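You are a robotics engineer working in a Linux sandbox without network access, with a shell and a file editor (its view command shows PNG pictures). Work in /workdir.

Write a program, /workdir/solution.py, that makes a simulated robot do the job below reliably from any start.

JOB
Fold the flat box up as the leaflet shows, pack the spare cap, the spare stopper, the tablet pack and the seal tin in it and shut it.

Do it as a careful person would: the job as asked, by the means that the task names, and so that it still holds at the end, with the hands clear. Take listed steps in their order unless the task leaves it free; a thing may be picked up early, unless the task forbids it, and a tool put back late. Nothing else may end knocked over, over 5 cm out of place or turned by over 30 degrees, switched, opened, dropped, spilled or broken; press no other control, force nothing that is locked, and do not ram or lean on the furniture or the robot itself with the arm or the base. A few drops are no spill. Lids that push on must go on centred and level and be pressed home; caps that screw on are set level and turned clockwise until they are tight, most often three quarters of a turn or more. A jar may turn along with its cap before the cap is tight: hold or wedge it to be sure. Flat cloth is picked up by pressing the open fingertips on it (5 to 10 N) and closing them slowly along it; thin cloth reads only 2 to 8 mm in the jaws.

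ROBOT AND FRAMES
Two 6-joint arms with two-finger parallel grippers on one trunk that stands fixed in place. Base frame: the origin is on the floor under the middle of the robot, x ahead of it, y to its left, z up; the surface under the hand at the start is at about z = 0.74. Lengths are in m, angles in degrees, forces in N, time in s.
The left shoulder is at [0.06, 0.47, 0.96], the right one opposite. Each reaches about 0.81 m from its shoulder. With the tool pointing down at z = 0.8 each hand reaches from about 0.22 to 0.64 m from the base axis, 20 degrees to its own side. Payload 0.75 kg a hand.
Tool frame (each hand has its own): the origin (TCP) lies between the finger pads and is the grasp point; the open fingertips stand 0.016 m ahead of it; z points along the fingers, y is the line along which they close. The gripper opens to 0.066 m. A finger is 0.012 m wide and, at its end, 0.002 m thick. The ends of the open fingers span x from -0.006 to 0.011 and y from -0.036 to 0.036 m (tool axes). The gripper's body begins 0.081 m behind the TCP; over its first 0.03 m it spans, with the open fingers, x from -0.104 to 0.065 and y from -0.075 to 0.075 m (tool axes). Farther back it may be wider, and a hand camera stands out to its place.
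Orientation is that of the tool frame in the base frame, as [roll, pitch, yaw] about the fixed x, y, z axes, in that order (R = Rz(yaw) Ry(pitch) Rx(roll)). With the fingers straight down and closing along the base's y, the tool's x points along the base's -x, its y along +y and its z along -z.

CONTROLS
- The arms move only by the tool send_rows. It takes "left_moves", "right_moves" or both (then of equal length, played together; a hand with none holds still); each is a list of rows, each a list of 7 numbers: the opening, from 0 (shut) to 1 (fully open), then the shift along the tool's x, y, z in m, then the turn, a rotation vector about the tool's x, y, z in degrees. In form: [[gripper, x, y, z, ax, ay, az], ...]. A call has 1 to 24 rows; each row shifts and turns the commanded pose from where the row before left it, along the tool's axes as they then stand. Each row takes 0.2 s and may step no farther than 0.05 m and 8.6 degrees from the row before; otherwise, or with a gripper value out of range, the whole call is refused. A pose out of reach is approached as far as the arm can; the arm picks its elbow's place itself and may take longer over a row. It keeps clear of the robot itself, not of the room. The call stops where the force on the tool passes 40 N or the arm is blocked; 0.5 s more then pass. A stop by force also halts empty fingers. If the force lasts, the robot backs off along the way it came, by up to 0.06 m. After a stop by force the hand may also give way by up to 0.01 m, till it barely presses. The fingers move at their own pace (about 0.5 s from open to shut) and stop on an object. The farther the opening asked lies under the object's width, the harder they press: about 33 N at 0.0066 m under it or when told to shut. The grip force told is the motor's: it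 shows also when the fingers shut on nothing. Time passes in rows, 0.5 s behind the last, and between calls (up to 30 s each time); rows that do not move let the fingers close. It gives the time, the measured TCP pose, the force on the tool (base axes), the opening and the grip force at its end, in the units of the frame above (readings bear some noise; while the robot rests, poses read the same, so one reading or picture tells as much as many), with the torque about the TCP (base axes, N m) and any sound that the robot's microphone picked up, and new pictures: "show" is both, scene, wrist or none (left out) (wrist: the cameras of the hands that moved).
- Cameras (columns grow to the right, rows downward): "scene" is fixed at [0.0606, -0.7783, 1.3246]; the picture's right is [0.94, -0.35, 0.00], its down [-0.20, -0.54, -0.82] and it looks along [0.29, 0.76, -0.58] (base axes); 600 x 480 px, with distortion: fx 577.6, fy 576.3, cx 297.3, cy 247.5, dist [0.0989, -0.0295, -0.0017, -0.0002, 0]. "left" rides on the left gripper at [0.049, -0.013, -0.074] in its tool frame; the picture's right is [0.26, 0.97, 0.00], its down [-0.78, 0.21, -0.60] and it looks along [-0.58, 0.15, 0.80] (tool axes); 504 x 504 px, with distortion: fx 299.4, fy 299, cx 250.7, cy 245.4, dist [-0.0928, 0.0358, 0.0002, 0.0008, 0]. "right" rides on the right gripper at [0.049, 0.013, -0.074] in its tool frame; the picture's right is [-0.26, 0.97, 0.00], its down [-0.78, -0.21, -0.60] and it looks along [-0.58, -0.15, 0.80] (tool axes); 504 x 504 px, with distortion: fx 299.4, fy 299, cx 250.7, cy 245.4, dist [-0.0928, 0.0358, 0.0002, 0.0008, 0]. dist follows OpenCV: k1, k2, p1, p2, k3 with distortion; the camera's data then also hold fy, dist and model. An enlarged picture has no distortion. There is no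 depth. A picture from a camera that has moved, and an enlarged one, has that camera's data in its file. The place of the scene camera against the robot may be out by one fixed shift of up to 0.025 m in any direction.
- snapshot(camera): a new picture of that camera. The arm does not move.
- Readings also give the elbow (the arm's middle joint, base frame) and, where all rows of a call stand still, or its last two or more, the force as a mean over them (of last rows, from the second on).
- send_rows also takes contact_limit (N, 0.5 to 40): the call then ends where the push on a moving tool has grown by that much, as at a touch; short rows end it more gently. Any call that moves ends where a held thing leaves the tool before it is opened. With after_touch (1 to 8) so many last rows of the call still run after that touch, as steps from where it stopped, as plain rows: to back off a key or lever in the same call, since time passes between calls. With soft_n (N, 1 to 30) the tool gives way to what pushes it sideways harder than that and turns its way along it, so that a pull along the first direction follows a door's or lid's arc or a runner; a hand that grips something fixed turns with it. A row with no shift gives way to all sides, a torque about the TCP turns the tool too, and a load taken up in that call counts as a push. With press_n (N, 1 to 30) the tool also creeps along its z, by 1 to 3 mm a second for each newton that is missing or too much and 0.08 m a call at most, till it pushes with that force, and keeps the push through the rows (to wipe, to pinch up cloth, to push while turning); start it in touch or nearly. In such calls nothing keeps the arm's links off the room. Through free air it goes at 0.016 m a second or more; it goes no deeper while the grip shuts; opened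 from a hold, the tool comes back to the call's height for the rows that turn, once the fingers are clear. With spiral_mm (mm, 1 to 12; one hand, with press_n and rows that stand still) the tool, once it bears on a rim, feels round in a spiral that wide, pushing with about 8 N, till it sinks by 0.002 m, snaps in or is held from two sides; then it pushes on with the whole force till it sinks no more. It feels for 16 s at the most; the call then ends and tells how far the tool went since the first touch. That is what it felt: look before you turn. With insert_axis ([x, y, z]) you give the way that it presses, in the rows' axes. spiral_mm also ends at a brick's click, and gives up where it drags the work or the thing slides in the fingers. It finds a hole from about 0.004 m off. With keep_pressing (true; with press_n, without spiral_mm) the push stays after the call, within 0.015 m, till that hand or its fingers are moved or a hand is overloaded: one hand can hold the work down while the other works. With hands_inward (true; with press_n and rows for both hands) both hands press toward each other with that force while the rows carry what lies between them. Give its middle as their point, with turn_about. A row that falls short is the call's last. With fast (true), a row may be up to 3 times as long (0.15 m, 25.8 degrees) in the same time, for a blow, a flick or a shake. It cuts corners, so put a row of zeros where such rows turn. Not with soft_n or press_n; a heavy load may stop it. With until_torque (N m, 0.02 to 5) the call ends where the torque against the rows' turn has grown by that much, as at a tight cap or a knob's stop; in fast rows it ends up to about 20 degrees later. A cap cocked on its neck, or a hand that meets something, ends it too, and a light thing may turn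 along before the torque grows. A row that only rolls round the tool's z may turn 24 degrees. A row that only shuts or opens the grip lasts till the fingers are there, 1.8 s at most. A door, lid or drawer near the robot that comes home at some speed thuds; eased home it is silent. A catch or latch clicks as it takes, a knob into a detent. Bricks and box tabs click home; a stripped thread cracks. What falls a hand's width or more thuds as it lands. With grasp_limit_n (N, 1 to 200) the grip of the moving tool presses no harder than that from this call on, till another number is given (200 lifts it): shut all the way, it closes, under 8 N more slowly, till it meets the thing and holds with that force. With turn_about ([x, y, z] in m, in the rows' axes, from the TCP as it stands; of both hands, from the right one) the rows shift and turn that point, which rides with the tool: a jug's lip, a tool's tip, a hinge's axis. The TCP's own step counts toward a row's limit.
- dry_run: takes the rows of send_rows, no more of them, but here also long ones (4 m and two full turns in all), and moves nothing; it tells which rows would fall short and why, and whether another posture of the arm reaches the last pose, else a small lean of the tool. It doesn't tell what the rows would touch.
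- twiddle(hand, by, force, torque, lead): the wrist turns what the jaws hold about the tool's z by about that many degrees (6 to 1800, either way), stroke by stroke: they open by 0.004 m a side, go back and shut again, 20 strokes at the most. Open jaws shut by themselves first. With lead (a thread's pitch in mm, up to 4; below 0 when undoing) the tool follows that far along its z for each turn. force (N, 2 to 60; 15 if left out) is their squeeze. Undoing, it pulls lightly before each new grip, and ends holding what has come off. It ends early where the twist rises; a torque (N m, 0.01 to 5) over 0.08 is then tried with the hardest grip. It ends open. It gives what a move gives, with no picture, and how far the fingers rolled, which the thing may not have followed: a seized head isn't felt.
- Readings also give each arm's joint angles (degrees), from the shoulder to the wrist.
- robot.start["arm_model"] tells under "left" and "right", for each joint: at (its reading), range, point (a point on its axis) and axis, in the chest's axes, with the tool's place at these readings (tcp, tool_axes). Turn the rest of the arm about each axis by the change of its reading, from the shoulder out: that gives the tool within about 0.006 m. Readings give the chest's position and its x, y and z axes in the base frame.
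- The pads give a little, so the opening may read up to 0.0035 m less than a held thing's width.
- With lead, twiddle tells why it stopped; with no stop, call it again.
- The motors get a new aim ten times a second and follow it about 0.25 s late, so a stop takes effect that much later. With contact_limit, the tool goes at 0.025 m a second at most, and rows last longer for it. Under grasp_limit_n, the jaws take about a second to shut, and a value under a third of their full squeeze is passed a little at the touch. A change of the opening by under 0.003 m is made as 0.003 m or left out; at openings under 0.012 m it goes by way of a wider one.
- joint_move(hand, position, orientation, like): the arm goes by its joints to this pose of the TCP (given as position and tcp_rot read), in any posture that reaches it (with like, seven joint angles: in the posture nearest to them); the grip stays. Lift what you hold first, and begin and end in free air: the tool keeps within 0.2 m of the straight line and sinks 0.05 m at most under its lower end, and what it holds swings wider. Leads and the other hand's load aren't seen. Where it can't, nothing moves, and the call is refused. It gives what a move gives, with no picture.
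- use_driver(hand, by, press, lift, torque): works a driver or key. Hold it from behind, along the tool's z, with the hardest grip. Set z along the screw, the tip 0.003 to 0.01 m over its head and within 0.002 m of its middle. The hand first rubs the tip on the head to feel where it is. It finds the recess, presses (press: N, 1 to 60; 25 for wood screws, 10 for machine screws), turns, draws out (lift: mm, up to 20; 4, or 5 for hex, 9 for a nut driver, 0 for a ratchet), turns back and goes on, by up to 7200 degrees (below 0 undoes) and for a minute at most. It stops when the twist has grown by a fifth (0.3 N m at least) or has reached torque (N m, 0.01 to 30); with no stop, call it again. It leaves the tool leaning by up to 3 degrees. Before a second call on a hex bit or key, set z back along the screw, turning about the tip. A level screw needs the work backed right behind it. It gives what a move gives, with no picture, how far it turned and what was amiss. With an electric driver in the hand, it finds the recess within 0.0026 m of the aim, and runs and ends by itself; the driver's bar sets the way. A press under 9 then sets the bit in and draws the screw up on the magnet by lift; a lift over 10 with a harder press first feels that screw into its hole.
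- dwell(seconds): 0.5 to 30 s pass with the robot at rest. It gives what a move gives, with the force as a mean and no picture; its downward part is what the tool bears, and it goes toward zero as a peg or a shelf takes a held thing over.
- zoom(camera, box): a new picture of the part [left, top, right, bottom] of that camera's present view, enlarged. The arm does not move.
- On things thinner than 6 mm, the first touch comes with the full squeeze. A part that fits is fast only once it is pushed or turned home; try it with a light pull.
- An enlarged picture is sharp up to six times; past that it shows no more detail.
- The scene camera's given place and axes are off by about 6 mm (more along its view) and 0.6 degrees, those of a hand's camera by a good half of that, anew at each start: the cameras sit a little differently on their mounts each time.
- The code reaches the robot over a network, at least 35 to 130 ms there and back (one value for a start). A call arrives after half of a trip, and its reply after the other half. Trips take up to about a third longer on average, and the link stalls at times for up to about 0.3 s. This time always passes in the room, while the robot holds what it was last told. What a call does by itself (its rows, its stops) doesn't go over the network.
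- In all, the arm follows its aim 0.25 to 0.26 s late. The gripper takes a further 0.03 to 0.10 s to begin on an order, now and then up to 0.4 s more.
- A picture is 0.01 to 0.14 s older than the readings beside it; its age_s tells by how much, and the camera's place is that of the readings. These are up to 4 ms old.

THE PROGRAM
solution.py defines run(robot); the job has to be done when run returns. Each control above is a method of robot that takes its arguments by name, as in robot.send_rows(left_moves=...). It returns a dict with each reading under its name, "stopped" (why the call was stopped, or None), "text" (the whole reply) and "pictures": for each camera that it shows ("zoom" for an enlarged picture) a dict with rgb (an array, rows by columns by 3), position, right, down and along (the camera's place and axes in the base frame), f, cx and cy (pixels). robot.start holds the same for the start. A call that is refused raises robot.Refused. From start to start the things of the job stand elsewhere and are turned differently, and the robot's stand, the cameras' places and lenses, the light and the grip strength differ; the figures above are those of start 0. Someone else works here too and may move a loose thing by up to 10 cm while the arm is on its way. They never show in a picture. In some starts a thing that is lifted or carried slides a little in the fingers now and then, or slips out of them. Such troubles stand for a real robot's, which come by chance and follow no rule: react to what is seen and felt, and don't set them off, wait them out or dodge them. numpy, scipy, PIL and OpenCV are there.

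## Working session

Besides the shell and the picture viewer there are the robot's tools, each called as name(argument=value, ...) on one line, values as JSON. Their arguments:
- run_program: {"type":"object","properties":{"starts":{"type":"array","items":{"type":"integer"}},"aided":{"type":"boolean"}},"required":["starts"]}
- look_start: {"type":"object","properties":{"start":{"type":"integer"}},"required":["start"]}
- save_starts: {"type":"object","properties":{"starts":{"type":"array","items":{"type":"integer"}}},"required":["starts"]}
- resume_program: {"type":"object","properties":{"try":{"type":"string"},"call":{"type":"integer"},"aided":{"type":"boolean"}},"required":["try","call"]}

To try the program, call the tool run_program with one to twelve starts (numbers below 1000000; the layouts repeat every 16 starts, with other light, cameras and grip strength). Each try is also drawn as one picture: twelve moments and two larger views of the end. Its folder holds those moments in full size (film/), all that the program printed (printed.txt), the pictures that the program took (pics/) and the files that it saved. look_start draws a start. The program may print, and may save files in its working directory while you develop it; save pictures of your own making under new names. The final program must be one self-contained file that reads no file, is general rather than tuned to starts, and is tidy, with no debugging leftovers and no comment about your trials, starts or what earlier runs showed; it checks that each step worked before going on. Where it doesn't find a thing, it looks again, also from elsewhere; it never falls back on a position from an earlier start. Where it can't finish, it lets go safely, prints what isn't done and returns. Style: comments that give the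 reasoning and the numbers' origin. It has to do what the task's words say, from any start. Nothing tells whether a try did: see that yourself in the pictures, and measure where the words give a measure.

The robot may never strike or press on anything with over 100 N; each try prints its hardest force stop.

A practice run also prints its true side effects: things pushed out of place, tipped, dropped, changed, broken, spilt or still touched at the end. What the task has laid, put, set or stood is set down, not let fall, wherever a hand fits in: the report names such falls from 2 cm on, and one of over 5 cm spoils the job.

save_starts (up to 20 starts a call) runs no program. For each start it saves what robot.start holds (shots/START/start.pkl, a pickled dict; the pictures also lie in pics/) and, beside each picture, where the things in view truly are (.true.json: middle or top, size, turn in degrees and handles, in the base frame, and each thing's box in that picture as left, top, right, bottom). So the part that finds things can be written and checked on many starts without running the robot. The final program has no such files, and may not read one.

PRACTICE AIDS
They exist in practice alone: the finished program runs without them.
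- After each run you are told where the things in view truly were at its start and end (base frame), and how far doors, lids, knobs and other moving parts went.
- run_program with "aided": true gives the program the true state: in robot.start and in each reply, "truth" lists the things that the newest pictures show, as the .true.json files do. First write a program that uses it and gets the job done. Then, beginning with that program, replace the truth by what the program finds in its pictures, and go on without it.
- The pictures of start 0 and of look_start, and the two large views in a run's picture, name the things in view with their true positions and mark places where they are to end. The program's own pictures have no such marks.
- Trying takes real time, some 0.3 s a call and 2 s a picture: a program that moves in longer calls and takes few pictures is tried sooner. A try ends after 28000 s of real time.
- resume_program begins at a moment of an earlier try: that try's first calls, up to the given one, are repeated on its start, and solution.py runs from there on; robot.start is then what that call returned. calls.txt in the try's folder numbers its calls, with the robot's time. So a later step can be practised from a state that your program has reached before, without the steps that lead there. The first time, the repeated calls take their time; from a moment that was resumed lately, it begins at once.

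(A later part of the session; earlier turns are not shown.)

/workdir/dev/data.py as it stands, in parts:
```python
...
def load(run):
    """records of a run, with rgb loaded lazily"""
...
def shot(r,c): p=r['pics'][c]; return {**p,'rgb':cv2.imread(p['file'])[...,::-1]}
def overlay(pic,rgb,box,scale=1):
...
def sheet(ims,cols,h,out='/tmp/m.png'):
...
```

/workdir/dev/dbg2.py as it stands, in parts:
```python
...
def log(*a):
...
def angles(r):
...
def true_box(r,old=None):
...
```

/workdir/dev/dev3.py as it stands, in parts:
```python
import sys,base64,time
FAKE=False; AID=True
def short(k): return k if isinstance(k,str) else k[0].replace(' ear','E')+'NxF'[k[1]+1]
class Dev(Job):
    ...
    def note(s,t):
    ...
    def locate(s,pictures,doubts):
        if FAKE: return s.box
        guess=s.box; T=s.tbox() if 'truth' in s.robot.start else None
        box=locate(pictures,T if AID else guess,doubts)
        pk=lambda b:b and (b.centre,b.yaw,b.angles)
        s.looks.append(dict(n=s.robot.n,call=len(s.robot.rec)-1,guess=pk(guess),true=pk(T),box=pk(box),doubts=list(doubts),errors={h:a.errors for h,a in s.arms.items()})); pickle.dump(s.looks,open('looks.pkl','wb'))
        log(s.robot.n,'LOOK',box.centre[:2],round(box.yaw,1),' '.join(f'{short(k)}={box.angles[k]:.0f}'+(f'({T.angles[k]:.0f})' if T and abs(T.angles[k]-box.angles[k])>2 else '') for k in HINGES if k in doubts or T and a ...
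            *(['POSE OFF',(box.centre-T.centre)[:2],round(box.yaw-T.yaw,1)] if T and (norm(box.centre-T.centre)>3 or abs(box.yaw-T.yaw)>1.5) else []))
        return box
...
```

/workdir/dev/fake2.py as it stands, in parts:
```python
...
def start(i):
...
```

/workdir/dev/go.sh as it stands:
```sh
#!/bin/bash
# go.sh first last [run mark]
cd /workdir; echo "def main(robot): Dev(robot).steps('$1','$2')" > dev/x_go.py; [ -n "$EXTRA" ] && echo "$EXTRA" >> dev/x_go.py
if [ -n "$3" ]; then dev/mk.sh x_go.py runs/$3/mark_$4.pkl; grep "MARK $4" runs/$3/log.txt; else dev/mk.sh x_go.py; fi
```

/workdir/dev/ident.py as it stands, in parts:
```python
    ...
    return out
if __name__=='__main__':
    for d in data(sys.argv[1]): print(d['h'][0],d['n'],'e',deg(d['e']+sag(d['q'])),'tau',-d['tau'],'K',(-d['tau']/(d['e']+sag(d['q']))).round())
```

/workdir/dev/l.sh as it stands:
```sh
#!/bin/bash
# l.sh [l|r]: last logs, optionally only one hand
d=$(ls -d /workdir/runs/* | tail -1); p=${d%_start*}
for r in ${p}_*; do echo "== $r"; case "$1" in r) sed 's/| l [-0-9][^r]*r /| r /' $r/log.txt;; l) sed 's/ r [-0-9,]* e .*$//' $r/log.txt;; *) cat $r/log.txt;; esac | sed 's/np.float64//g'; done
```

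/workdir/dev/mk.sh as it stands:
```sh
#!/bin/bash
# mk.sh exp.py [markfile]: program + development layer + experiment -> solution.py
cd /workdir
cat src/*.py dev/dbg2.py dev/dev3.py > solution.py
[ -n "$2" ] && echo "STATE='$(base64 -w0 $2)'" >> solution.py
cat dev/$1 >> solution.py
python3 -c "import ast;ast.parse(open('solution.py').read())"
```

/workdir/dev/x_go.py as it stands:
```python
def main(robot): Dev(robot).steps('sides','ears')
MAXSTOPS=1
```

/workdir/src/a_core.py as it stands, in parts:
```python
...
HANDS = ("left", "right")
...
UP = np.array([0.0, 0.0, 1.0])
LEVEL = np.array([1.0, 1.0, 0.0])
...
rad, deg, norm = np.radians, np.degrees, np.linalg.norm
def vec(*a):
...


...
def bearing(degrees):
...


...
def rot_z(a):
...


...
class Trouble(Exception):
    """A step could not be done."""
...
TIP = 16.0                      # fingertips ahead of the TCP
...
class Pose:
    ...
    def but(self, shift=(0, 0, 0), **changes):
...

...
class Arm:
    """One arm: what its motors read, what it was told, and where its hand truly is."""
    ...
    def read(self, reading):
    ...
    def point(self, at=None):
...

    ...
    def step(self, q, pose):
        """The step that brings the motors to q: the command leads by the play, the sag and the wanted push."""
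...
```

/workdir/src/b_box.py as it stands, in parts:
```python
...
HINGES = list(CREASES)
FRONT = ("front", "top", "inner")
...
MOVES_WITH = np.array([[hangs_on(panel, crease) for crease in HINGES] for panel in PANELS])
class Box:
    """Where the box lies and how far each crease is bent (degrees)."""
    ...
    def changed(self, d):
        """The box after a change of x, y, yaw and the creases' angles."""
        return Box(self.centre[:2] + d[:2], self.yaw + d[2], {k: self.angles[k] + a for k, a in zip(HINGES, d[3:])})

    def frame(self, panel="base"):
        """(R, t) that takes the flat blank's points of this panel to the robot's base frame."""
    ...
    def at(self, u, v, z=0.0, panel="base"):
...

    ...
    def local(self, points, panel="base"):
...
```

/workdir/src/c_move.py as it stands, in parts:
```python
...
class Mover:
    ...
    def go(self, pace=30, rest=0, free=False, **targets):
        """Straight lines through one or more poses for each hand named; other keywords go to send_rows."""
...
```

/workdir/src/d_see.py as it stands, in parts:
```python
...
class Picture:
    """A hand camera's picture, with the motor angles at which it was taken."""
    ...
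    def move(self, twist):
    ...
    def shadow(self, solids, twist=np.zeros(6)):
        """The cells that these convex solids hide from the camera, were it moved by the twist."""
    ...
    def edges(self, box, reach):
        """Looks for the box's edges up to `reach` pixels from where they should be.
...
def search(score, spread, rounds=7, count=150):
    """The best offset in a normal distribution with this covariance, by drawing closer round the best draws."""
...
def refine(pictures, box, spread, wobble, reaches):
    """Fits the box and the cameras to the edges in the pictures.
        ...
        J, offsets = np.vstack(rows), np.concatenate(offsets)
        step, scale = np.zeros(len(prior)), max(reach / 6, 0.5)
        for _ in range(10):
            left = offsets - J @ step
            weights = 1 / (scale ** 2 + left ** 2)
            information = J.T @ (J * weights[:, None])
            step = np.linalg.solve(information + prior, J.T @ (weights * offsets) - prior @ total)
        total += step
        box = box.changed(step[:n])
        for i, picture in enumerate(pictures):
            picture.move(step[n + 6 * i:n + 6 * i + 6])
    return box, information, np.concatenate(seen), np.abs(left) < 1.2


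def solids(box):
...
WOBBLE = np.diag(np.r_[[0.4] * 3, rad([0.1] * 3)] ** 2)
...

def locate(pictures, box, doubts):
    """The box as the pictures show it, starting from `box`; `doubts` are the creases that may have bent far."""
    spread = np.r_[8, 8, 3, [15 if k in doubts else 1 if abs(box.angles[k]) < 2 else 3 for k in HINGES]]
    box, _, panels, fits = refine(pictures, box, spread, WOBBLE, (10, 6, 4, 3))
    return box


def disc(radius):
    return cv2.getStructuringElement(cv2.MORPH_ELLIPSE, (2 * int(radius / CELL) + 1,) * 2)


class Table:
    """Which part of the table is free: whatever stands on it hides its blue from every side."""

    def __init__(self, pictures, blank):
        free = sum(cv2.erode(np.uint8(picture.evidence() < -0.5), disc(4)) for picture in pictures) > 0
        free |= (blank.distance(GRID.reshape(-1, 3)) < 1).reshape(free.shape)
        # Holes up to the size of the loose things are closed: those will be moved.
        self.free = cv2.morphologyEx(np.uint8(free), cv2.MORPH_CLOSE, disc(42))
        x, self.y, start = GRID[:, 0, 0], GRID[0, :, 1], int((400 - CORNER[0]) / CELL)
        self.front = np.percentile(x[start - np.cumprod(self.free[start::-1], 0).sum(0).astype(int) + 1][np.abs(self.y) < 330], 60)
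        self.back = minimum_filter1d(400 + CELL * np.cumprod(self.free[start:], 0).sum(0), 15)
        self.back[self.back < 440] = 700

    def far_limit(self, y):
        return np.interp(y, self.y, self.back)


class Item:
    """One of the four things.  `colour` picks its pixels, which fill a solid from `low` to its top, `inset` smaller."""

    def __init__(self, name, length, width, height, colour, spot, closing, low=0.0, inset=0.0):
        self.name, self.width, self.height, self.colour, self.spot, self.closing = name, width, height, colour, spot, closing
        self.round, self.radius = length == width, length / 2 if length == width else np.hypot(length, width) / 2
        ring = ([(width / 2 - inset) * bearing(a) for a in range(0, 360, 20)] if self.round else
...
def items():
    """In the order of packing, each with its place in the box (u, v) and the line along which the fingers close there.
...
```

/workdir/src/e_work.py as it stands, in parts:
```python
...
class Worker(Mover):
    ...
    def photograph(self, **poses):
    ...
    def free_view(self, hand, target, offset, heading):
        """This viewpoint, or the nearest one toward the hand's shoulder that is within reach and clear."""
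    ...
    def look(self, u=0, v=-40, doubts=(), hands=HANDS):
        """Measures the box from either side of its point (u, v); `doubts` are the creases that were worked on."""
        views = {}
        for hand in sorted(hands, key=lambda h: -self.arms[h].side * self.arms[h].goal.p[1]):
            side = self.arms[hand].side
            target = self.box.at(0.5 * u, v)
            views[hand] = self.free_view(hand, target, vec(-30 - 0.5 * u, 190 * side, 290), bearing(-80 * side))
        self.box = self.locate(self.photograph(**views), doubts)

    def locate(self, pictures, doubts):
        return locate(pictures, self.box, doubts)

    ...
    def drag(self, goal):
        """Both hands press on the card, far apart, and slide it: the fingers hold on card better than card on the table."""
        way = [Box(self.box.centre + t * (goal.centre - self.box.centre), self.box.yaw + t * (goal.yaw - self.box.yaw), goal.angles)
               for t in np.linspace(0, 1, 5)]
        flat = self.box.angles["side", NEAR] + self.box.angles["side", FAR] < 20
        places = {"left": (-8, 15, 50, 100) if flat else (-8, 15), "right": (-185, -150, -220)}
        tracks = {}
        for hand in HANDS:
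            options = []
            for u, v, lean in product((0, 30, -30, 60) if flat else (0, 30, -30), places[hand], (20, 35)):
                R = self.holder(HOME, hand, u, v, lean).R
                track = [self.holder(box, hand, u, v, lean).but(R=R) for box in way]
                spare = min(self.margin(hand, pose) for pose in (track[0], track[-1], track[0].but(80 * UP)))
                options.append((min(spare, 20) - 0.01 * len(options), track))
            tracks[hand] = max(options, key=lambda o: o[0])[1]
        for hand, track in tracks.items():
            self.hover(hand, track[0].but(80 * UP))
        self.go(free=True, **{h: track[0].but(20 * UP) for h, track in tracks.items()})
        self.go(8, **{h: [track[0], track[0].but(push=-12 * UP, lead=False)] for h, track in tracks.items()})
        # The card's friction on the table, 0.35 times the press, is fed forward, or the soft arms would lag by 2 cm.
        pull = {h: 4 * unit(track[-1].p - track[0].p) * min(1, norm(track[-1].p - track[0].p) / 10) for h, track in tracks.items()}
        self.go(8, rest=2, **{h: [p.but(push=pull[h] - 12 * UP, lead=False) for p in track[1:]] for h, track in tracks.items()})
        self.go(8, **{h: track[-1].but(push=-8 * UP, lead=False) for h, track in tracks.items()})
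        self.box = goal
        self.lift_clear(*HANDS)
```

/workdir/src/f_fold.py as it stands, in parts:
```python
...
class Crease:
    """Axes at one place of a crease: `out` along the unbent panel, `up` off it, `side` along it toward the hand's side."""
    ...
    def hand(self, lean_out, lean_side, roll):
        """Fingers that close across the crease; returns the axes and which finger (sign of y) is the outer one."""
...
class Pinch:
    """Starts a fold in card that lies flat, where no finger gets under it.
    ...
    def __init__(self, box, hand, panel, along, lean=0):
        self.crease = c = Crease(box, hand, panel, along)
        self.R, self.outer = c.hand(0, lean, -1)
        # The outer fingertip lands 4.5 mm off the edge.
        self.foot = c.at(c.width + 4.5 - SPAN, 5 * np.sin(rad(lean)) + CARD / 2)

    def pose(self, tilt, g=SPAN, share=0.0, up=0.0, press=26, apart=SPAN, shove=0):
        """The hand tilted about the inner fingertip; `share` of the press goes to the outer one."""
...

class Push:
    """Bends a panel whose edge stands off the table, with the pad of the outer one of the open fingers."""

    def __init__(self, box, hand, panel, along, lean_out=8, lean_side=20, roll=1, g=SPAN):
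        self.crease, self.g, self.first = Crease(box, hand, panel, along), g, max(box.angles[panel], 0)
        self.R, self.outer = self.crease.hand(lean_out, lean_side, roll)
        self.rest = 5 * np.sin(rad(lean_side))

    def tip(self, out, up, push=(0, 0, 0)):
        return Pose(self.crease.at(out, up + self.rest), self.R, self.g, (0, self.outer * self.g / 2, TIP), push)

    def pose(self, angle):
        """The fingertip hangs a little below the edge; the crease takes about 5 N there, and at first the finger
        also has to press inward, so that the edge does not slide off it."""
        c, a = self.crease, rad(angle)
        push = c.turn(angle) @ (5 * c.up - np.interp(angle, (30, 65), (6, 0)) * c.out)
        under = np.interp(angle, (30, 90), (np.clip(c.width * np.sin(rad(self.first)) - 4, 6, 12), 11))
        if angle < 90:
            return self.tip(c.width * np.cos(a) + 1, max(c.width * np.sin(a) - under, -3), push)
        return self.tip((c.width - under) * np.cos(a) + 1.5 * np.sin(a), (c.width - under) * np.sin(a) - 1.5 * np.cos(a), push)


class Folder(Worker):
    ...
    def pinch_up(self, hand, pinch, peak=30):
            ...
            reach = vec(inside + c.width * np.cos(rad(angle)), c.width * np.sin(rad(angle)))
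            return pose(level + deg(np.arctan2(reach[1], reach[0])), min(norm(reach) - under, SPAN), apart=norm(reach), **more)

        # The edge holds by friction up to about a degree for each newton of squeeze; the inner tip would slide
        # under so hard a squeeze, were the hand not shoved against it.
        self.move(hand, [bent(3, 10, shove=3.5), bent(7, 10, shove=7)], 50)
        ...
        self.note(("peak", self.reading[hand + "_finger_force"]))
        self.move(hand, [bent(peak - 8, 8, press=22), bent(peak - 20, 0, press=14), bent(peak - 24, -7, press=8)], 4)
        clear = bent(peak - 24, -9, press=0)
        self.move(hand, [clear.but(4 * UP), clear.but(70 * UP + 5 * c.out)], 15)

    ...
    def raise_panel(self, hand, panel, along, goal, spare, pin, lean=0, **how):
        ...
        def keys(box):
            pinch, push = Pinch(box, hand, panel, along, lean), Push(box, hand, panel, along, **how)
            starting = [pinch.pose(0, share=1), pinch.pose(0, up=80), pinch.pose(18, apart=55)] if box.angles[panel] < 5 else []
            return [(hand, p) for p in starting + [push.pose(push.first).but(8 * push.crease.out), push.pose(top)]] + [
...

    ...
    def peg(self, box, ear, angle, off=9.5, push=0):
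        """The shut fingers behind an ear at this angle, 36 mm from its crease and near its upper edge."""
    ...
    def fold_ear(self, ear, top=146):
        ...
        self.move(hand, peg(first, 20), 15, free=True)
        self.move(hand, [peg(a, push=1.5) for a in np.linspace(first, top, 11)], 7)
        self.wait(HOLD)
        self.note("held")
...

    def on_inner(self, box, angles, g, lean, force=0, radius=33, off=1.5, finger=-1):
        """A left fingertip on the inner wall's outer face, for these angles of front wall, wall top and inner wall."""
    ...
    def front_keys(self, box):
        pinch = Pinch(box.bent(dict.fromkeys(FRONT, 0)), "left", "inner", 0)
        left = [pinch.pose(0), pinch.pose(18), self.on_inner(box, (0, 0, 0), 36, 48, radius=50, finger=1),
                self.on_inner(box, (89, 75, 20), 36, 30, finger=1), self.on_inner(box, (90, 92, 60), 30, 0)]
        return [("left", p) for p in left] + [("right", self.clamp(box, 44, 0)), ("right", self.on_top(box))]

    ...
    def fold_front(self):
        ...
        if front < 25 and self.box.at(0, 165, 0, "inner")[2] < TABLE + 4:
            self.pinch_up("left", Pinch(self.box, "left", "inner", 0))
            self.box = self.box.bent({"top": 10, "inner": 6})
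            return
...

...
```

```bash
cd /workdir; dev/l.sh
```

```text
== /workdir/runs/051_start4
== sides
118 ('arrange', -66, 25, array([377.,  57.]), 0) |  | d -0,-0 0 | 
129 LOOK [388.   48.7] 3.9 
132 ('trouble', 'the left arm does not reach [524.  88. 739.]') |  | d 1,-1 0 | l 74,31,3 e 1,1,-0 F 5,-7,28 w66
139 LOOK [386.3  49.9] 4.3 sideF=0
142 ('trouble', 'the left arm does not reach [522.  90. 739.]') |  | d 3,-2 0 | l 73,33,2 e -0,3,-1 F 5,-4,39 w66
149 LOOK [386.3  49.3] 4.4 sideF=0
   STOP 152 stopped in row 10 (left hand): the force on the tool passed its limit at 46 N (the readings are from after the
152 ('trouble', 'stopped in row 10 (left hand): the force on the tool passed its limit at 46 N (the readings are from after the stop); the commanded pose is now the me') |  | d 4,-5 -0 | l 107,32,20 e 0,0,0 F 1,-3,1 w66
159 LOOK [391.3  45.1] 3.6 sideF=0
159 ('arrange', 7, 25, array([377.,  57.]), 0) |  | d -0,-0 1 | 
170 LOOK [378.2  54. ] 2.5 
176 ('squeezed', (-2.7), 0, array([ 2.8, -0.2]), 13.6) |  | d 1,-0 -0 | l 81,31,3 e 2,1,-0 F 9,-7,26 w60
178 ('peak', 15.9) | sideF=30 | d 1,-0 -0 | l 75,31,3 e -0,1,-0 F 11,-6,29 w57
183 LOOK [375.1  54.4] 3.1 sideF=11
190 edge | sideF=14 | d -0,-1 0 | l 132,30,4 e -3,-0,-1 F 17,-10,-5 w66 r 2,-31,6 e 2,-1,0 F -4,0,23 w31
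192 held | sideF=134 | d -0,-1 0 | l 69,30,28 e -2,-0,-0 F 9,-6,-1 w66 r 2,-31,6 e 2,-1,-0 F 1,4,22 w31
199 LOOK [374.3  53.2] 3.2 sideF=77
199 ('arrange', -14, 25, array([419.,  25.]), 0) | sideF=78 | d -0,-0 0 | 
210 LOOK [412.5  27.6] 1.6 
216 ('squeezed', (-2.4), 0, array([3.2, 0.3]), 13.8) |  | d -0,-1 1 | l -80,32,3 e -1,2,-0 F -3,6,25 w60
218 ('peak', 16.8) | sideN=30 | d -0,-1 1 | l -74,32,3 e 1,2,-0 F -15,11,27 w57
223 LOOK [416.1  25.6] 1.4 sideN=13
231 edge | sideN=11 | d 0,-1 -0 | l -133,31,6 e 1,1,-1 F -10,7,4 w66 r 2,-30,6 e 2,-0,-0 F 10,5,21 w29
233 held | sideN=134 | d 0,-1 -0 | l -69,29,28 e 2,-1,0 F -6,4,5 w66 r 2,-30,6 e 2,-0,-0 F 8,4,21 w29
241 LOOK [415.8  24.5] 1.2 sideN=76
MARK sides 241
== ears
249 held | sideN=76 frontEN=152 | d 0,-1 0 | l -77,44,43 e -4,-2,-0 F -3,6,2 w0 r 1,-31,6 e 1,-1,-0 F 1,1,16 w30
255 LOOK [415.5  24.5] 1.3 frontEN=87
263 held | sideN=72 frontEN=88 sideF=90 frontEF=9 | d 2,-4 -2 | l 99,72,48 e 27,26,5 F -6,15,8 w0 r 3,-34,6 e 3,-4,-0 F 1,-1,20 w31
269 LOOK [397.7  18.6] 5.7 frontEF=8
269 ('arrange', 8, 25, array([418.,  46.]), 0) | sideF=78 frontEF=7 | d 1,-1 1 | 
281 LOOK [410.5  39.6] 3.9 
288 held | frontEF=147 | d 1,-1 0 | l 75,48,43 e 2,1,0 F -6,8,3 w0 r 0,-30,6 e 0,-0,-0 F -2,-3,19 w29
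294 LOOK [410.8  39.2] 3.8 frontEF=85
301 held | backEN=154 sideF=74 frontEF=85 | d -1,-0 0 | l -1,5,5 e -1,0,-1 F -0,-1,16 w11 r -80,-44,44 e -4,2,0 F -4,-7,2 w0
306 LOOK [410.7  39.5] 3.7 backEN=90
313 held | backEN=89 sideF=71 backEF=149 | d -1,-1 1 | l 1,4,5 e 1,-1,-0 F 2,-1,15 w11 r 77,-48,44 e 3,-2,0 F -6,-7,2 w0
319 LOOK [409.7  39.9] 3.8 backEF=86
MARK ears 319
```

```bash
cd /workdir/dev; cat > trace.py <<'E'
"""trace.py run first last hand [mark]: per call state"""
from data import *
rec=load(sys.argv[1]); looks=pickle.load(open(glob.glob(f'/workdir/runs/{sys.argv[1]}/looks.pkl')[0],'rb')); err=looks[0]['errors']
calls=[l.split() for l in open(glob.glob(f'/workdir/runs/{sys.argv[1]}/calls.txt')[0])]
base=looks[0]['n']-looks[0]['call']; b=None
l=looks[0]; old={}
for i,r in enumerate(rec):
    b=true_box(r,b); n=base+i
    if int(sys.argv[2])<=n<=int(sys.argv[3]):
        s=''
        for h in (HANDS if sys.argv[4]=='b' else [x for x in HANDS if x[0]==sys.argv[4]]):
            a=Arm.__new__(Arm); a.name=h; a.side=1 if h=='left' else -1; a.shoulder=vec(60,470*a.side,0)+1000*np.array(rec[0]['chest position']); a.errors=err[h]; a.read(r)
            T0=true_box(rec[l['call']]); L=Box(*l['true']); B=Box(L.centre+rot_z(rad(L.yaw-T0.yaw))@(b.centre-T0.centre),b.yaw+L.yaw-T0.yaw)
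            s+=f" {h[0]} {B.local(a.point((0,0,TIP)))} q {deg(a.q).round()} F {B.frame()[0].T@a.force} w {a.width:.0f}"
        print(n,f"{r['clock']:.0f}s",len(r['kw'].get('left_moves',r['kw'].get('right_moves',[]))),s,' '.join(f'{short(k)}={v:.0f}' for k,v in b.angles.items() if abs(v-old.get(k,0))>1),b.centre[:2]); old=dict(b.angles)
E
python3 trace.py 051_start4 255 263 l
```

```text
255 569s 3  l [-15.8 211.2 210.3] q [-31.  11.  95.  -8.  73.  56.] F [-1.2  0.2 -3.5] w 66 sideN=72 frontEN=88 sideF=77 [414.  25.]
256 575s 24  l [-15.2 210.9 211.6] q [-31.  11.  94.  -8.  74.  56.] F [-0.3  0.  -2.3] w 66  [414.  25.]
257 578s 8  l [-15.  210.8 212. ] q [-31.  11.  94.  -8.  74.  56.] F [-0.8 -1.  -2.9] w 66  [414.  25.]
258 579s 3  l [-14.7 210.8 212.3] q [-31.  11.  94.  -8.  74.  56.] F [ 0.4 -1.4 -2.3] w 66  [414.  25.]
259 581s 8  l [-14.6 210.8 212.6] q [-31.  11.  94.  -8.  74.  56.] F [ 1.1 -1.8 -1.2] w 66  [414.  25.]
260 584s 7  l [120.9 103.8  76.6] q [-33.  46.  63.  -8.  60.  61.] F [-3.4  2.5  1.2] w 0  [414.  25.]
261 585s 4  l [121.2 105.   20.5] q [-33.  51.  65.  -9.  53.  62.] F [ 2.  -1.7  2.9] w 0  [414.  25.]
262 590s 22  l [96.6 74.5 36.1] q [-38.  50.  64.  -6.  54.  53.] F [-9.8 18.5  8.5] w 0 sideF=91 frontEF=9 [416.  23.]
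263 595s 0  l [96.  76.5 36.1] q [-38.  50.  63.  -6.  54.  53.] F [-6.4 15.1  8. ] w 0  [416.  22.]
```

```bash
cd /workdir; python3 - <<'E'
p='src/f_fold.py'; s=open(p).read()
s=s.replace("starting = [pinch.pose(0, share=1), pinch.pose(0, up=80), pinch.pose(18, apart=55)] if","starting = pinch.keys() if")
s=s.replace('''

class Push:''','''
    def keys(self):
        return [self.pose(-7, share=1, up=4.5), self.pose(2, up=80), self.pose(18, apart=55)]


class Push:''')
s=s.replace("left = [pinch.pose(0), pinch.pose(18), self.on_inner(box, (0, 0, 0), 36, 48, radius=50, finger=1),\n                self.on_inner(box, (89, 75, 20), 36, 30, finger=1), self.on_inner(box, (90, 92, 60), 30, 0)]",
"left = pinch.keys() + [self.on_inner(box, (0, 0, 0), 36, 48, radius=50, finger=1),\n                               self.on_inner(box, (89, 75, 20), 36, 30, finger=1), self.on_inner(box, (90, 92, 60), 30, 0)]")
s=s.replace('''        self.move(hand, [peg(a, push=1.5) for a in np.linspace(first, top, 11)], 7)
''','''        # The ear's lower edge may catch on the flat wall beside it; a firmer push lifts it over.
        for _ in range(3):
            self.move(hand, [peg(first + a, push=1.5) for a in (0, 12, 24, 36)], 7, rest=1)
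            self.note("begun")
            if norm(self.arms[hand].point() - self.arms[hand].goal.p) < 10:
                break
            self.move(hand, [peg(first + 20, push=8), peg(first + 20, push=8), peg(first, 14)], 7)
        self.move(hand, [peg(a, push=1.5) for a in np.linspace(first + 36, top, 9)], 7)
''')
open(p,'w').write(s)
p='src/e_work.py'; s=open(p).read()
s=s.replace('''        self.go(8, **{h: track[-1].but(push=-8 * UP, lead=False) for h, track in tracks.items()})
        self.box = goal
''','''        self.box = goal
        self.note("slid")
        self.go(8, rest=2, **{h: a.goal.but((a.goal.p - a.point()) * LEVEL) for h, a in self.arms.items()})
        self.note("made up")
        self.go(8, **{h: track[-1].but(push=-8 * UP, lead=False) for h, track in tracks.items()})
''')
open(p,'w').write(s)
E
EXTRA="MAXSTOPS=1" dev/go.sh front back 051_start4 ears
```

```text
MARK ears 319
```

resume_program(try="051_start4", call=319, aided=true)

```text
start 4: the program ran to its end; ended at 819 s after 30 calls; force stops 3, the hardest at 53 N; side effects: none; picture: runs/052_start4/film.png
truly, at the start (base frame, m): flat box middle [0.441, 0.005, 0.741], turned -173.0 degrees; spare cap middle [0.39, 0.353, 0.752], turned 129.0 degrees; flat box inside top [0.442, 0.003, 0.743], turned -173.0 degrees; spare stopper middle [0.501, 0.221, 0.753], turned 144.0 degrees; tablet pack middle [0.339, -0.312, 0.75], turned -94.0 degrees; seal tin middle [0.435, -0.375, 0.749], turned -31.0 degrees; flat box wall top middle [0.426, 0.125, 0.741], turned to -0.0 degrees (shut 90.0, open 0.0); flat box inner wall middle [0.423, 0.149, 0.741], turned to 0.0 degrees (shut 90.0, open 0.0); flat box front wall middle [0.429, 0.1, 0.741], turned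 to -0.0 degrees (shut 90.0, open 0.0); flat box right front ear middle [0.317, 0.088, 0.741], turned to -0.0 degrees (shut 90.0, open 0.0); flat box right back ear middle [0.341, -0.103, 0.741], turned to 0.0 degrees (shut 90.0, open 0.0); flat box left front ear middle [0.541, 0.116, 0.741], turned to -0.0 degrees (shut 90.0, open 0.0); flat box right side middle [0.329, -0.009, 0.741], turned to 0.0 degrees (shut 90.0, open 0.0); flat box right lid wing middle [0.363, -0.195, 0.741], turned to 0.0 degrees (shut 90.0, open 0.0); flat box back wall middle [0.453, -0.09, 0.741], turned to -0.0 degrees (shut 90.0, open 0.0); flat box left side middle [0.554, 0.019, 0.741], turned to 0.0 degrees (shut 90.0, open 0.0)
truly, at the end (base frame, m): flat box middle [0.41, 0.039, 0.742], turned -176.0 degrees; flat box inside top [0.41, 0.037, 0.743], turned -176.0 degrees; spare stopper middle [0.498, 0.437, 0.753], turned 173.0 degrees; tablet pack middle [0.312, -0.434, 0.75], turned -180.0 degrees; seal tin middle [0.434, -0.434, 0.749], turned -46.0 degrees; flat box inner wall middle [0.4, 0.183, 0.742], turned to -0.3 degrees (shut 90.0, open 0.0); flat box wall top middle [0.402, 0.159, 0.742], turned to 0.4 degrees (shut 90.0, open 0.0); flat box front wall middle [0.403, 0.134, 0.742], turned to -0.0 degrees (shut 90.0, open 0.0); flat box right front ear middle [0.332, 0.105, 0.771], turned to 87.9 degrees (shut 90.0, open 0.0); flat box left front ear middle [0.478, 0.117, 0.771], turned to 84.7 degrees (shut 90.0, open 0.0); flat box right side middle [0.312, 0.032, 0.762], turned to 71.2 degrees (shut 90.0, open 0.0); flat box left side middle [0.508, 0.046, 0.762], turned to 70.5 degrees (shut 90.0, open 0.0); flat box right back ear middle [0.34, -0.038, 0.77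], turned to 89.1 degrees (shut 90.0, open 0.0); flat box left back ear middle [0.491, -0.028, 0.77], turned to 86.3 degrees (shut 90.0, open 0.0); flat box back wall middle [0.417, -0.057, 0.742], turned to -0.0 degrees (shut 90.0, open 0.0); flat box lid middle [0.423, -0.147, 0.741], turned to 0.0 degrees (shut 90.0, open 0.0)
truly, parts that move: flat box wall top turns from 90 (shut) to 0 (open) degrees: -0 at the start, -0.1 to 13.8 on the way, 0.4 at the end; flat box inner wall turns from 90 (shut) to 0 (open) degrees: 0 at the start, -0.3 to 14.7 on the way, -0.3 at the end; flat box front wall turns from 90 (shut) to 0 (open) degrees: -0 at the start, -3.8 to 0.1 on the way, -0 at the end; flat box right front ear turns from 90 (shut) to 0 (open) degrees: -0 at the start, -0.5 to 153.7 on the way, 87.9 at the end; flat box right back ear turns from 90 (shut) to 0 (open) degrees: 0 at the start, -0.4 to 154.5 on the way, 89.1 at the end; flat box left front ear turns from 90 (shut) to 0 (open) degrees: -0 at the start, -0.4 to 147.5 on the way, 84.7 at the end; flat box right side turns from 90 (shut) to 0 (open) degrees: 0 at the start, 0 to 134.3 on the way, 71.2 at the end; flat box right lid wing turns from 90 (shut) to 0 (open) degrees: 0 at the start, 0 to 0 on the way, 0 at the end
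```

```bash
cd /workdir; dev/l.sh
```

```text
== /workdir/runs/052_start4
== front
327 ('squeezed', (-4.0), 2, array([ 2.7, -0.2]), 13.4) | sideN=71 frontEN=88 backEN=89 sideF=70 frontEF=85 backEF=86 | d 0,1 1 | l -1,112,2 e -1,2,-0 F 1,0,24 w59
329 ('peak', 16.2) | top=14 inner=15 | d 0,-1 1 | l -0,106,3 e -0,-1,-0 F -8,16,28 w55
334 LOOK [411.1  38.1] 4.1 front=4(-0) top=-17(0) inner=12(-0)
   STOP 338 stopped in row 3 (left hand): the force on the tool passed its limit at 48 N (the readings are from after the 
338 ('trouble', 'stopped in row 3 (left hand): the force on the tool passed its limit at 48 N (the readings are from after the stop); the commanded pose is now the mea') | top=0 inner=-0 | d 0,-0 0 | l -0,142,24 e 0,0,0 F -6,5,2 w65
345 LOOK [411.   38.2] 4.1 front=4(-0) top=-19(0) inner=14(-0)
   STOP 349 stopped in row 2 (left hand): the force on the tool passed its limit at 53 N (the readings are from after the 
```

```bash
cd /workdir; python3 - <<'E'
p='src/d_see.py'; s=open(p).read()
a=s.index("def locate("); b=s.index("def disc(")
s=s[:a]+'''def locate(pictures, box, doubts):
    """The box as the pictures show it, or None.  It is expected as `box`, but the creases in `doubts` may be bent anyhow."""
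    evidence = [picture.evidence() for picture in pictures]

    def covered(box):
        parts = solids(box)
        return sum((cells * picture.shadow(parts)).sum() for picture, cells in zip(pictures, evidence))

    def matched(box):
        """Panels that stand before other card do not change the silhouette, so their edges count too."""
        total = covered(box)
        for picture in pictures:
            _, _, panels, offset, sigma = picture.edges(box, 3)
            total += 3 * (MOVES_WITH[panels][:, [HINGES.index(k) for k in doubts]].any(1) / (1 + (offset / sigma / 2) ** 2)).sum()
        return total

    def fitted(box, loose, reaches):
        spread = np.r_[6, 6, 2, [loose if k in doubts else 0.5 if box.angles[k] < 2 else 2 for k in HINGES]]
        return refine(pictures, box, spread, WOBBLE, reaches)

    expected = box
    for spread in (15, 4):
        box = box.changed(search(lambda d: covered(box.changed(d)), np.diag([spread, spread, spread / 3]) ** 2, 5, 60))
        if len(doubts) > 1:
            bent = lambda d: box.bent({k: np.clip(expected.angles[k] + a, 0, 110) for k, a in zip(doubts, d)})
            box = bent(search(lambda d: covered(bent(d)) - 0.3 * np.abs(d).sum(), 900 * np.eye(len(doubts)), 6, 80))
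        for k in doubts if len(doubts) == 1 else ():
            box = max((box.bent({k: a}) for a in range(0, 130, 3)),
                      key=lambda b: (matched if spread < 10 else covered)(b) - 0.2 * abs(b.angles[k] - expected.angles[k]))
        box, _, _, fits = fitted(box, 4, (8, 5, 3))
    return box if fits.sum() > 60 and fits.mean() > 0.75 else None


'''+s[b:]
s=s.replace('''        box = box.changed(step[:n])
''','''        box = box.changed(step[:n])
        box = box.bent({k: 0.0 for k, angle in box.angles.items() if angle < 0})
''')
open(p,'w').write(s)
p='src/f_fold.py'; s=open(p).read()
s=s.replace("self.crease = c = Crease(box, hand, panel, along)\n        self.R, self.outer = c.hand(0, lean, -1)","self.crease = c = Crease(Box(box.centre, box.yaw), hand, panel, along)\n        self.R, self.outer = c.hand(0, lean, -1)")
s=s.replace('Pinch(box.bent(dict.fromkeys(FRONT, 0)), "left", "inner", 0)','Pinch(box, "left", "inner", 0)')
s=s.replace('''            self.pinch_up("left", Pinch(self.box, "left", "inner", 0))
''','''            # Two creases share this bend.
            self.pinch_up("left", Pinch(self.box, "left", "inner", 0), 50)
''')
s=s.replace('''[bent(peak - 8, 8, press=22), bent(peak - 20, 0, press=14), bent(peak - 24, -7, press=8)], 4)
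        clear = bent(peak - 24, -9, press=0)''','''[bent(0.73 * peak, 8, press=22), bent(peak / 3, 0, press=14), bent(peak / 5, -7, press=8)], 4)
        clear = bent(peak / 5, -9, press=0)''')
open(p,'w').write(s)
E
cat > dev/t_look.py <<'E'
"""t_look.py run-glob [n...]: tracker on recorded looks; env WRONG=1 starts from the previous look"""
from data import *
import time
from multiprocessing import Pool
def cases(pattern,ns):
    for d in sorted(glob.glob(f'/workdir/runs/{pattern}/looks.pkl')):
        run=d.split('/')[-2]; L=pickle.load(open(d,'rb'))
        for i,l in enumerate(L):
            if not ns or l['n'] in ns: yield run,l,L[max(i-1,0)]
RECS={}
def pictures(run,l):
    if run not in RECS: RECS[run]=load(run)
    r=RECS[run][l['call']]; P=[]; st=pickle.load(open('/workdir/shots/0/start.pkl','rb'))
    for h in r['pics']:
        a=Arm(h,st); a.errors=l['errors'][h]
        if 'mount' in l: a.mount,a.shoulder=l['mount'][h]
        else:
            r0=load('050_'+run.split('_')[1])[0]; a=Arm(h,r0); a.errors=l['errors'][h]
        a.read(r); s=shot(r,h); P.append(Picture(a,s)); P[-1].rgb=s['rgb']
    return P
def one(c):
    run,l,prev=c; P=pictures(run,l); T=Box(*l['true']); G=Box(*l['guess']); t0=time.time()
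    if os.environ.get('WRONG'): G=G.bent({k:prev['true'][2][k] for k in l['doubts']}).changed(vec(9,-8,3))
    b=locate(P,G,l['doubts']); ims=[overlay(p,p.rgb,b or T) for p in P]
    if b is None: return f"{run} {l['n']} NONE",ims,1
    bad={k:b.angles[k]-T.angles[k] for k in HINGES if abs(b.angles[k]-T.angles[k])>(4 if k in l['doubts'] else 5)}; off=norm(b.centre-T.centre)>3.5 or abs(b.yaw-T.yaw)>1.3
    return f"{run} {l['n']} {time.time()-t0:.0f}s {(b.centre-T.centre)[:2]} {b.yaw-T.yaw:.1f} "+' '.join(f'{short(k)}={b.angles[k]:.0f}({T.angles[k]:.0f})' for k in HINGES if k in bad or k in l['doubts']),ims,bool(bad) or off
if __name__=='__main__':
    ns=[int(x) for x in sys.argv[2:]]; cv2.setNumThreads(1)
    R=Pool(2).map(one,list(cases(sys.argv[1],ns)))
    for t,_,bad in R:
        if bad or ns or os.environ.get('ALL'): print(t)
    print(len(R),'looks',sum(r[2] for r in R),'off')
    ims=[im for _,I,bad in R if bad or ns for im in I][:8]
    if ims: sheet(ims,4 if len(ims)>2 else 2,400 if len(ims)>2 else 700)
E
python3 - <<'E'
p='/workdir/dev/dev3.py'; s=open(p).read()
s=s.replace("errors={h:a.errors for h,a in s.arms.items()}))","errors={h:a.errors for h,a in s.arms.items()},mount={h:(a.mount,a.shoulder) for h,a in s.arms.items()}))")
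s=s.replace("        log(s.robot.n,'LOOK'","        if box is None: return log(s.robot.n,'LOOK failed')\n        log(s.robot.n,'LOOK'")
open(p,'w').write(s)
E
dev/go.sh front back; cd dev; export OMP_NUM_THREADS=1 OPENBLAS_NUM_THREADS=1; ALL=1 python3 t_look.py '05[12]*'
```

```text
051_start4 129 1s [-0.1 -0. ] -0.4 
051_start4 139 2s [0.2 0.2] -0.0 sideF=0(0)
051_start4 149 2s [0.2 0.6] 0.1 sideF=0(0)
051_start4 159 2s [0.3 0.3] -0.7 sideF=0(0)
051_start4 170 1s [0.1 0.4] 0.2 
051_start4 183 2s [0.1 0.7] -0.2 sideF=11(11)
051_start4 199 2s [0.3 0.6] -0.1 sideF=77(78)
051_start4 210 NONE
051_start4 223 2s [-0.2  0.7] 0.0 sideN=11(11) sideF=1(77)
051_start4 241 2s [-0.5  0.5] -0.1 sideN=77(77) sideF=0(77)
051_start4 255 2s [0.1 0. ] -0.1 sideN=0(72) frontEN=137(88) sideF=1(77)
051_start4 269 2s [-6.7  0.1] -1.2 sideN=0(72) frontEN=0(88) sideF=0(78) frontEF=3(7)
051_start4 281 NONE
051_start4 294 2s [-2.5 -0. ] -0.8 sideN=0(72) frontEN=0(88) sideF=0(74) frontEF=101(85)
051_start4 306 2s [-1.3  0.3] 0.1 sideN=0(71) frontEN=0(88) backEN=123(89) sideF=0(74) frontEF=0(85)
051_start4 319 2s [-8.2 -2.4] 1.0 sideN=0(71) frontEN=0(88) backEN=0(89) sideF=0(70) frontEF=1(85) backEF=97(86)
052_start4 334 2s [-1.1  0.2] -0.3 front=1(-0) top=0(0) inner=0(-0) sideN=0(71) frontEN=0(88) backEN=0(89) sideF=0(70) frontEF=0(85) backEF=0(86)
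052_start4 345 2s [-1.4  0.1] -0.3 front=1(-0) top=0(0) inner=0(-0) sideN=0(71) frontEN=0(88) backEN=0(89) sideF=0(70) frontEF=0(85) backEF=0(86)
18 looks 11 off
```

```bash
cd /workdir; python3 - <<'E'
p='src/b_box.py'; s=open(p).read()
s=s.replace('''        return Box(self.centre[:2] + d[:2], self.yaw + d[2], {k: self.angles[k] + a for k, a in zip(HINGES, d[3:])})''',
'''        return Box(self.centre[:2] + d[:2], self.yaw + d[2], {**self.angles, **{k: self.angles[k] + a for k, a in zip(HINGES, d[3:])}})''')
open(p,'w').write(s)
E
dev/go.sh front back; cd dev; export OMP_NUM_THREADS=1 OPENBLAS_NUM_THREADS=1; ALL=1 python3 t_look.py '05[12]*'; WRONG=1 python3 t_look.py '05[12]*'
```

```text
051_start4 129 1s [-0.1 -0. ] -0.4 
051_start4 139 2s [0.2 0.2] -0.0 sideF=0(0)
051_start4 149 2s [0.2 0.6] 0.1 sideF=0(0)
051_start4 159 2s [0.3 0.3] -0.7 sideF=0(0)
051_start4 170 1s [0.2 0.4] 0.2 
051_start4 183 2s [0.1 0.7] -0.2 sideF=11(11)
051_start4 199 2s [0.4 0.6] -0.1 sideF=77(78)
051_start4 210 1s [-0.6  0.8] -0.7 
051_start4 223 2s [0.  0.7] 0.1 sideN=13(11)
051_start4 241 2s [-0.3  0.6] -0.1 sideN=76(77)
051_start4 255 2s [0.5 0.6] -0.0 frontEN=87(88)
051_start4 269 2s [-0.4  0.6] -0.6 frontEF=8(7)
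051_start4 281 1s [-0.6  0.6] -0.4 
051_start4 294 2s [0.9 0.2] -0.5 frontEF=85(85)
051_start4 306 2s [0.8 0.5] -0.6 backEN=91(89)
051_start4 319 2s [-0.4 -0.1] -0.5 backEF=86(86)
052_start4 334 2s [0.1 0. ] -0.2 front=2(-0) top=0(0) inner=0(-0)
052_start4 345 2s [0.  0.1] -0.2 front=2(-0) top=0(0) inner=0(-0)
18 looks 0 off
18 looks 0 off
```

```bash
cd /workdir; python3 - <<'E'
p='src/e_work.py'; s=open(p).read()
a=s.index("        views = {}\n"); b=s.index("    def locate(self")
s=s[:a]+'''        for x, y, z in ((-30, 190, 290), (-80, 170, 350), (10, 240, 330)):
            views = {}
            for hand in sorted(hands, key=lambda h: -self.arms[h].side * self.arms[h].goal.p[1]):
                side = self.arms[hand].side
                views[hand] = self.free_view(hand, self.box.at(0.5 * u, v), vec(x - 0.5 * u, y * side, z), bearing(-80 * side))
            box = self.locate(self.photograph(**views), doubts)
            if box:
                self.box = box
                return
        raise Trouble("the box is not to be made out")

'''+s[b:]
open(p,'w').write(s)
E
sed -i 's/FAKE=False; AID=True/FAKE=False; AID=False/' dev/dev3.py
EXTRA="MAXSTOPS=1" dev/go.sh front back 051_start4 ears
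```

```text
MARK ears 319
```

resume_program(try="051_start4", call=319, aided=true)

```text
start 4: the program ran to its end; ended at 1345 s after 221 calls; force stops 0; side effects: none; picture: runs/053_start4/film.png
truly, at the start (base frame, m): flat box middle [0.441, 0.005, 0.741], turned -173.0 degrees; spare cap middle [0.39, 0.353, 0.752], turned 129.0 degrees; flat box inside top [0.442, 0.003, 0.743], turned -173.0 degrees; spare stopper middle [0.501, 0.221, 0.753], turned 144.0 degrees; tablet pack middle [0.339, -0.312, 0.75], turned -94.0 degrees; seal tin middle [0.435, -0.375, 0.749], turned -31.0 degrees; flat box wall top middle [0.426, 0.125, 0.741], turned to -0.0 degrees (shut 90.0, open 0.0); flat box inner wall middle [0.423, 0.149, 0.741], turned to 0.0 degrees (shut 90.0, open 0.0); flat box front wall middle [0.429, 0.1, 0.741], turned to -0.0 degrees (shut 90.0, open 0.0); flat box right front ear middle [0.317, 0.088, 0.741], turned to -0.0 degrees (shut 90.0, open 0.0); flat box right back ear middle [0.341, -0.103, 0.741], turned to 0.0 degrees (shut 90.0, open 0.0); flat box left front ear middle [0.541, 0.116, 0.741], turned to -0.0 degrees (shut 90.0, open 0.0); flat box right side middle [0.329, -0.009, 0.741], turned to 0.0 degrees (shut 90.0, open 0.0); flat box right lid wing middle [0.363, -0.195, 0.741], turned to 0.0 degrees (shut 90.0, open 0.0); flat box back wall middle [0.453, -0.09, 0.741], turned to -0.0 degrees (shut 90.0, open 0.0); flat box left side middle [0.554, 0.019, 0.741], turned to 0.0 degrees (shut 90.0, open 0.0)
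truly, at the end (base frame, m): flat box middle [0.431, 0.101, 0.741], turned -175.0 degrees; spare cap middle [0.388, 0.436, 0.752], turned 144.0 degrees; flat box inside top [0.432, 0.099, 0.743], turned -175.0 degrees; spare stopper middle [0.498, 0.437, 0.753], turned 173.0 degrees; tablet pack middle [0.312, -0.434, 0.75], turned -180.0 degrees; seal tin middle [0.434, -0.434, 0.749], turned -46.0 degrees; flat box wall top middle [0.426, 0.172, 0.785], turned to 82.8 degrees (shut 90.0, open 0.0); flat box inner wall middle [0.426, 0.168, 0.764], turned to 96.1 degrees (shut 90.0, open 0.0); flat box front wall middle [0.425, 0.175, 0.763], turned to 89.3 degrees (shut 90.0, open 0.0); flat box lid flap middle [0.453, -0.16, 0.757], turned to 66.8 degrees (shut 90.0, open 0.0); flat box left front ear middle [0.49, 0.177, 0.764], turned to 89.5 degrees (shut 90.0, open 0.0); flat box left side middle [0.523, 0.109, 0.763], turned to 88.7 degrees (shut 90.0, open 0.0); flat box right side middle [0.34, 0.093, 0.763], turned to 88.7 degrees (shut 90.0, open 0.0); flat box left back ear middle [0.505, 0.034, 0.763], turned to 85.9 degrees (shut 90.0, open 0.0); flat box right back ear middle [0.37, 0.024, 0.763], turned to 88.7 degrees (shut 90.0, open 0.0); flat box right lid wing middle [0.363, -0.094, 0.758], turned to 97.7 degrees (shut 90.0, open 0.0)
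truly, parts that move: flat box wall top turns from 90 (shut) to 0 (open) degrees: -0 at the start, -0 to 82.9 on the way, 82.8 at the end; flat box inner wall turns from 90 (shut) to 0 (open) degrees: 0 at the start, 0 to 109.8 on the way, 96.1 at the end; flat box front wall turns from 90 (shut) to 0 (open) degrees: -0 at the start, -0.1 to 90.6 on the way, 89.3 at the end; flat box right front ear turns from 90 (shut) to 0 (open) degrees: -0 at the start, -0 to 90.1 on the way, 89.5 at the end; flat box right back ear turns from 90 (shut) to 0 (open) degrees: 0 at the start, 0 to 89.3 on the way, 88.7 at the end; flat box left front ear turns from 90 (shut) to 0 (open) degrees: -0 at the start, -0 to 111.3 on the way, 89.5 at the end; flat box right side turns from 90 (shut) to 0 (open) degrees: 0 at the start, 0 to 92.1 on the way, 88.7 at the end; flat box right lid wing turns from 90 (shut) to 0 (open) degrees: 0 at the start, 0 to 167.8 on the way, 97.7 at the end
```

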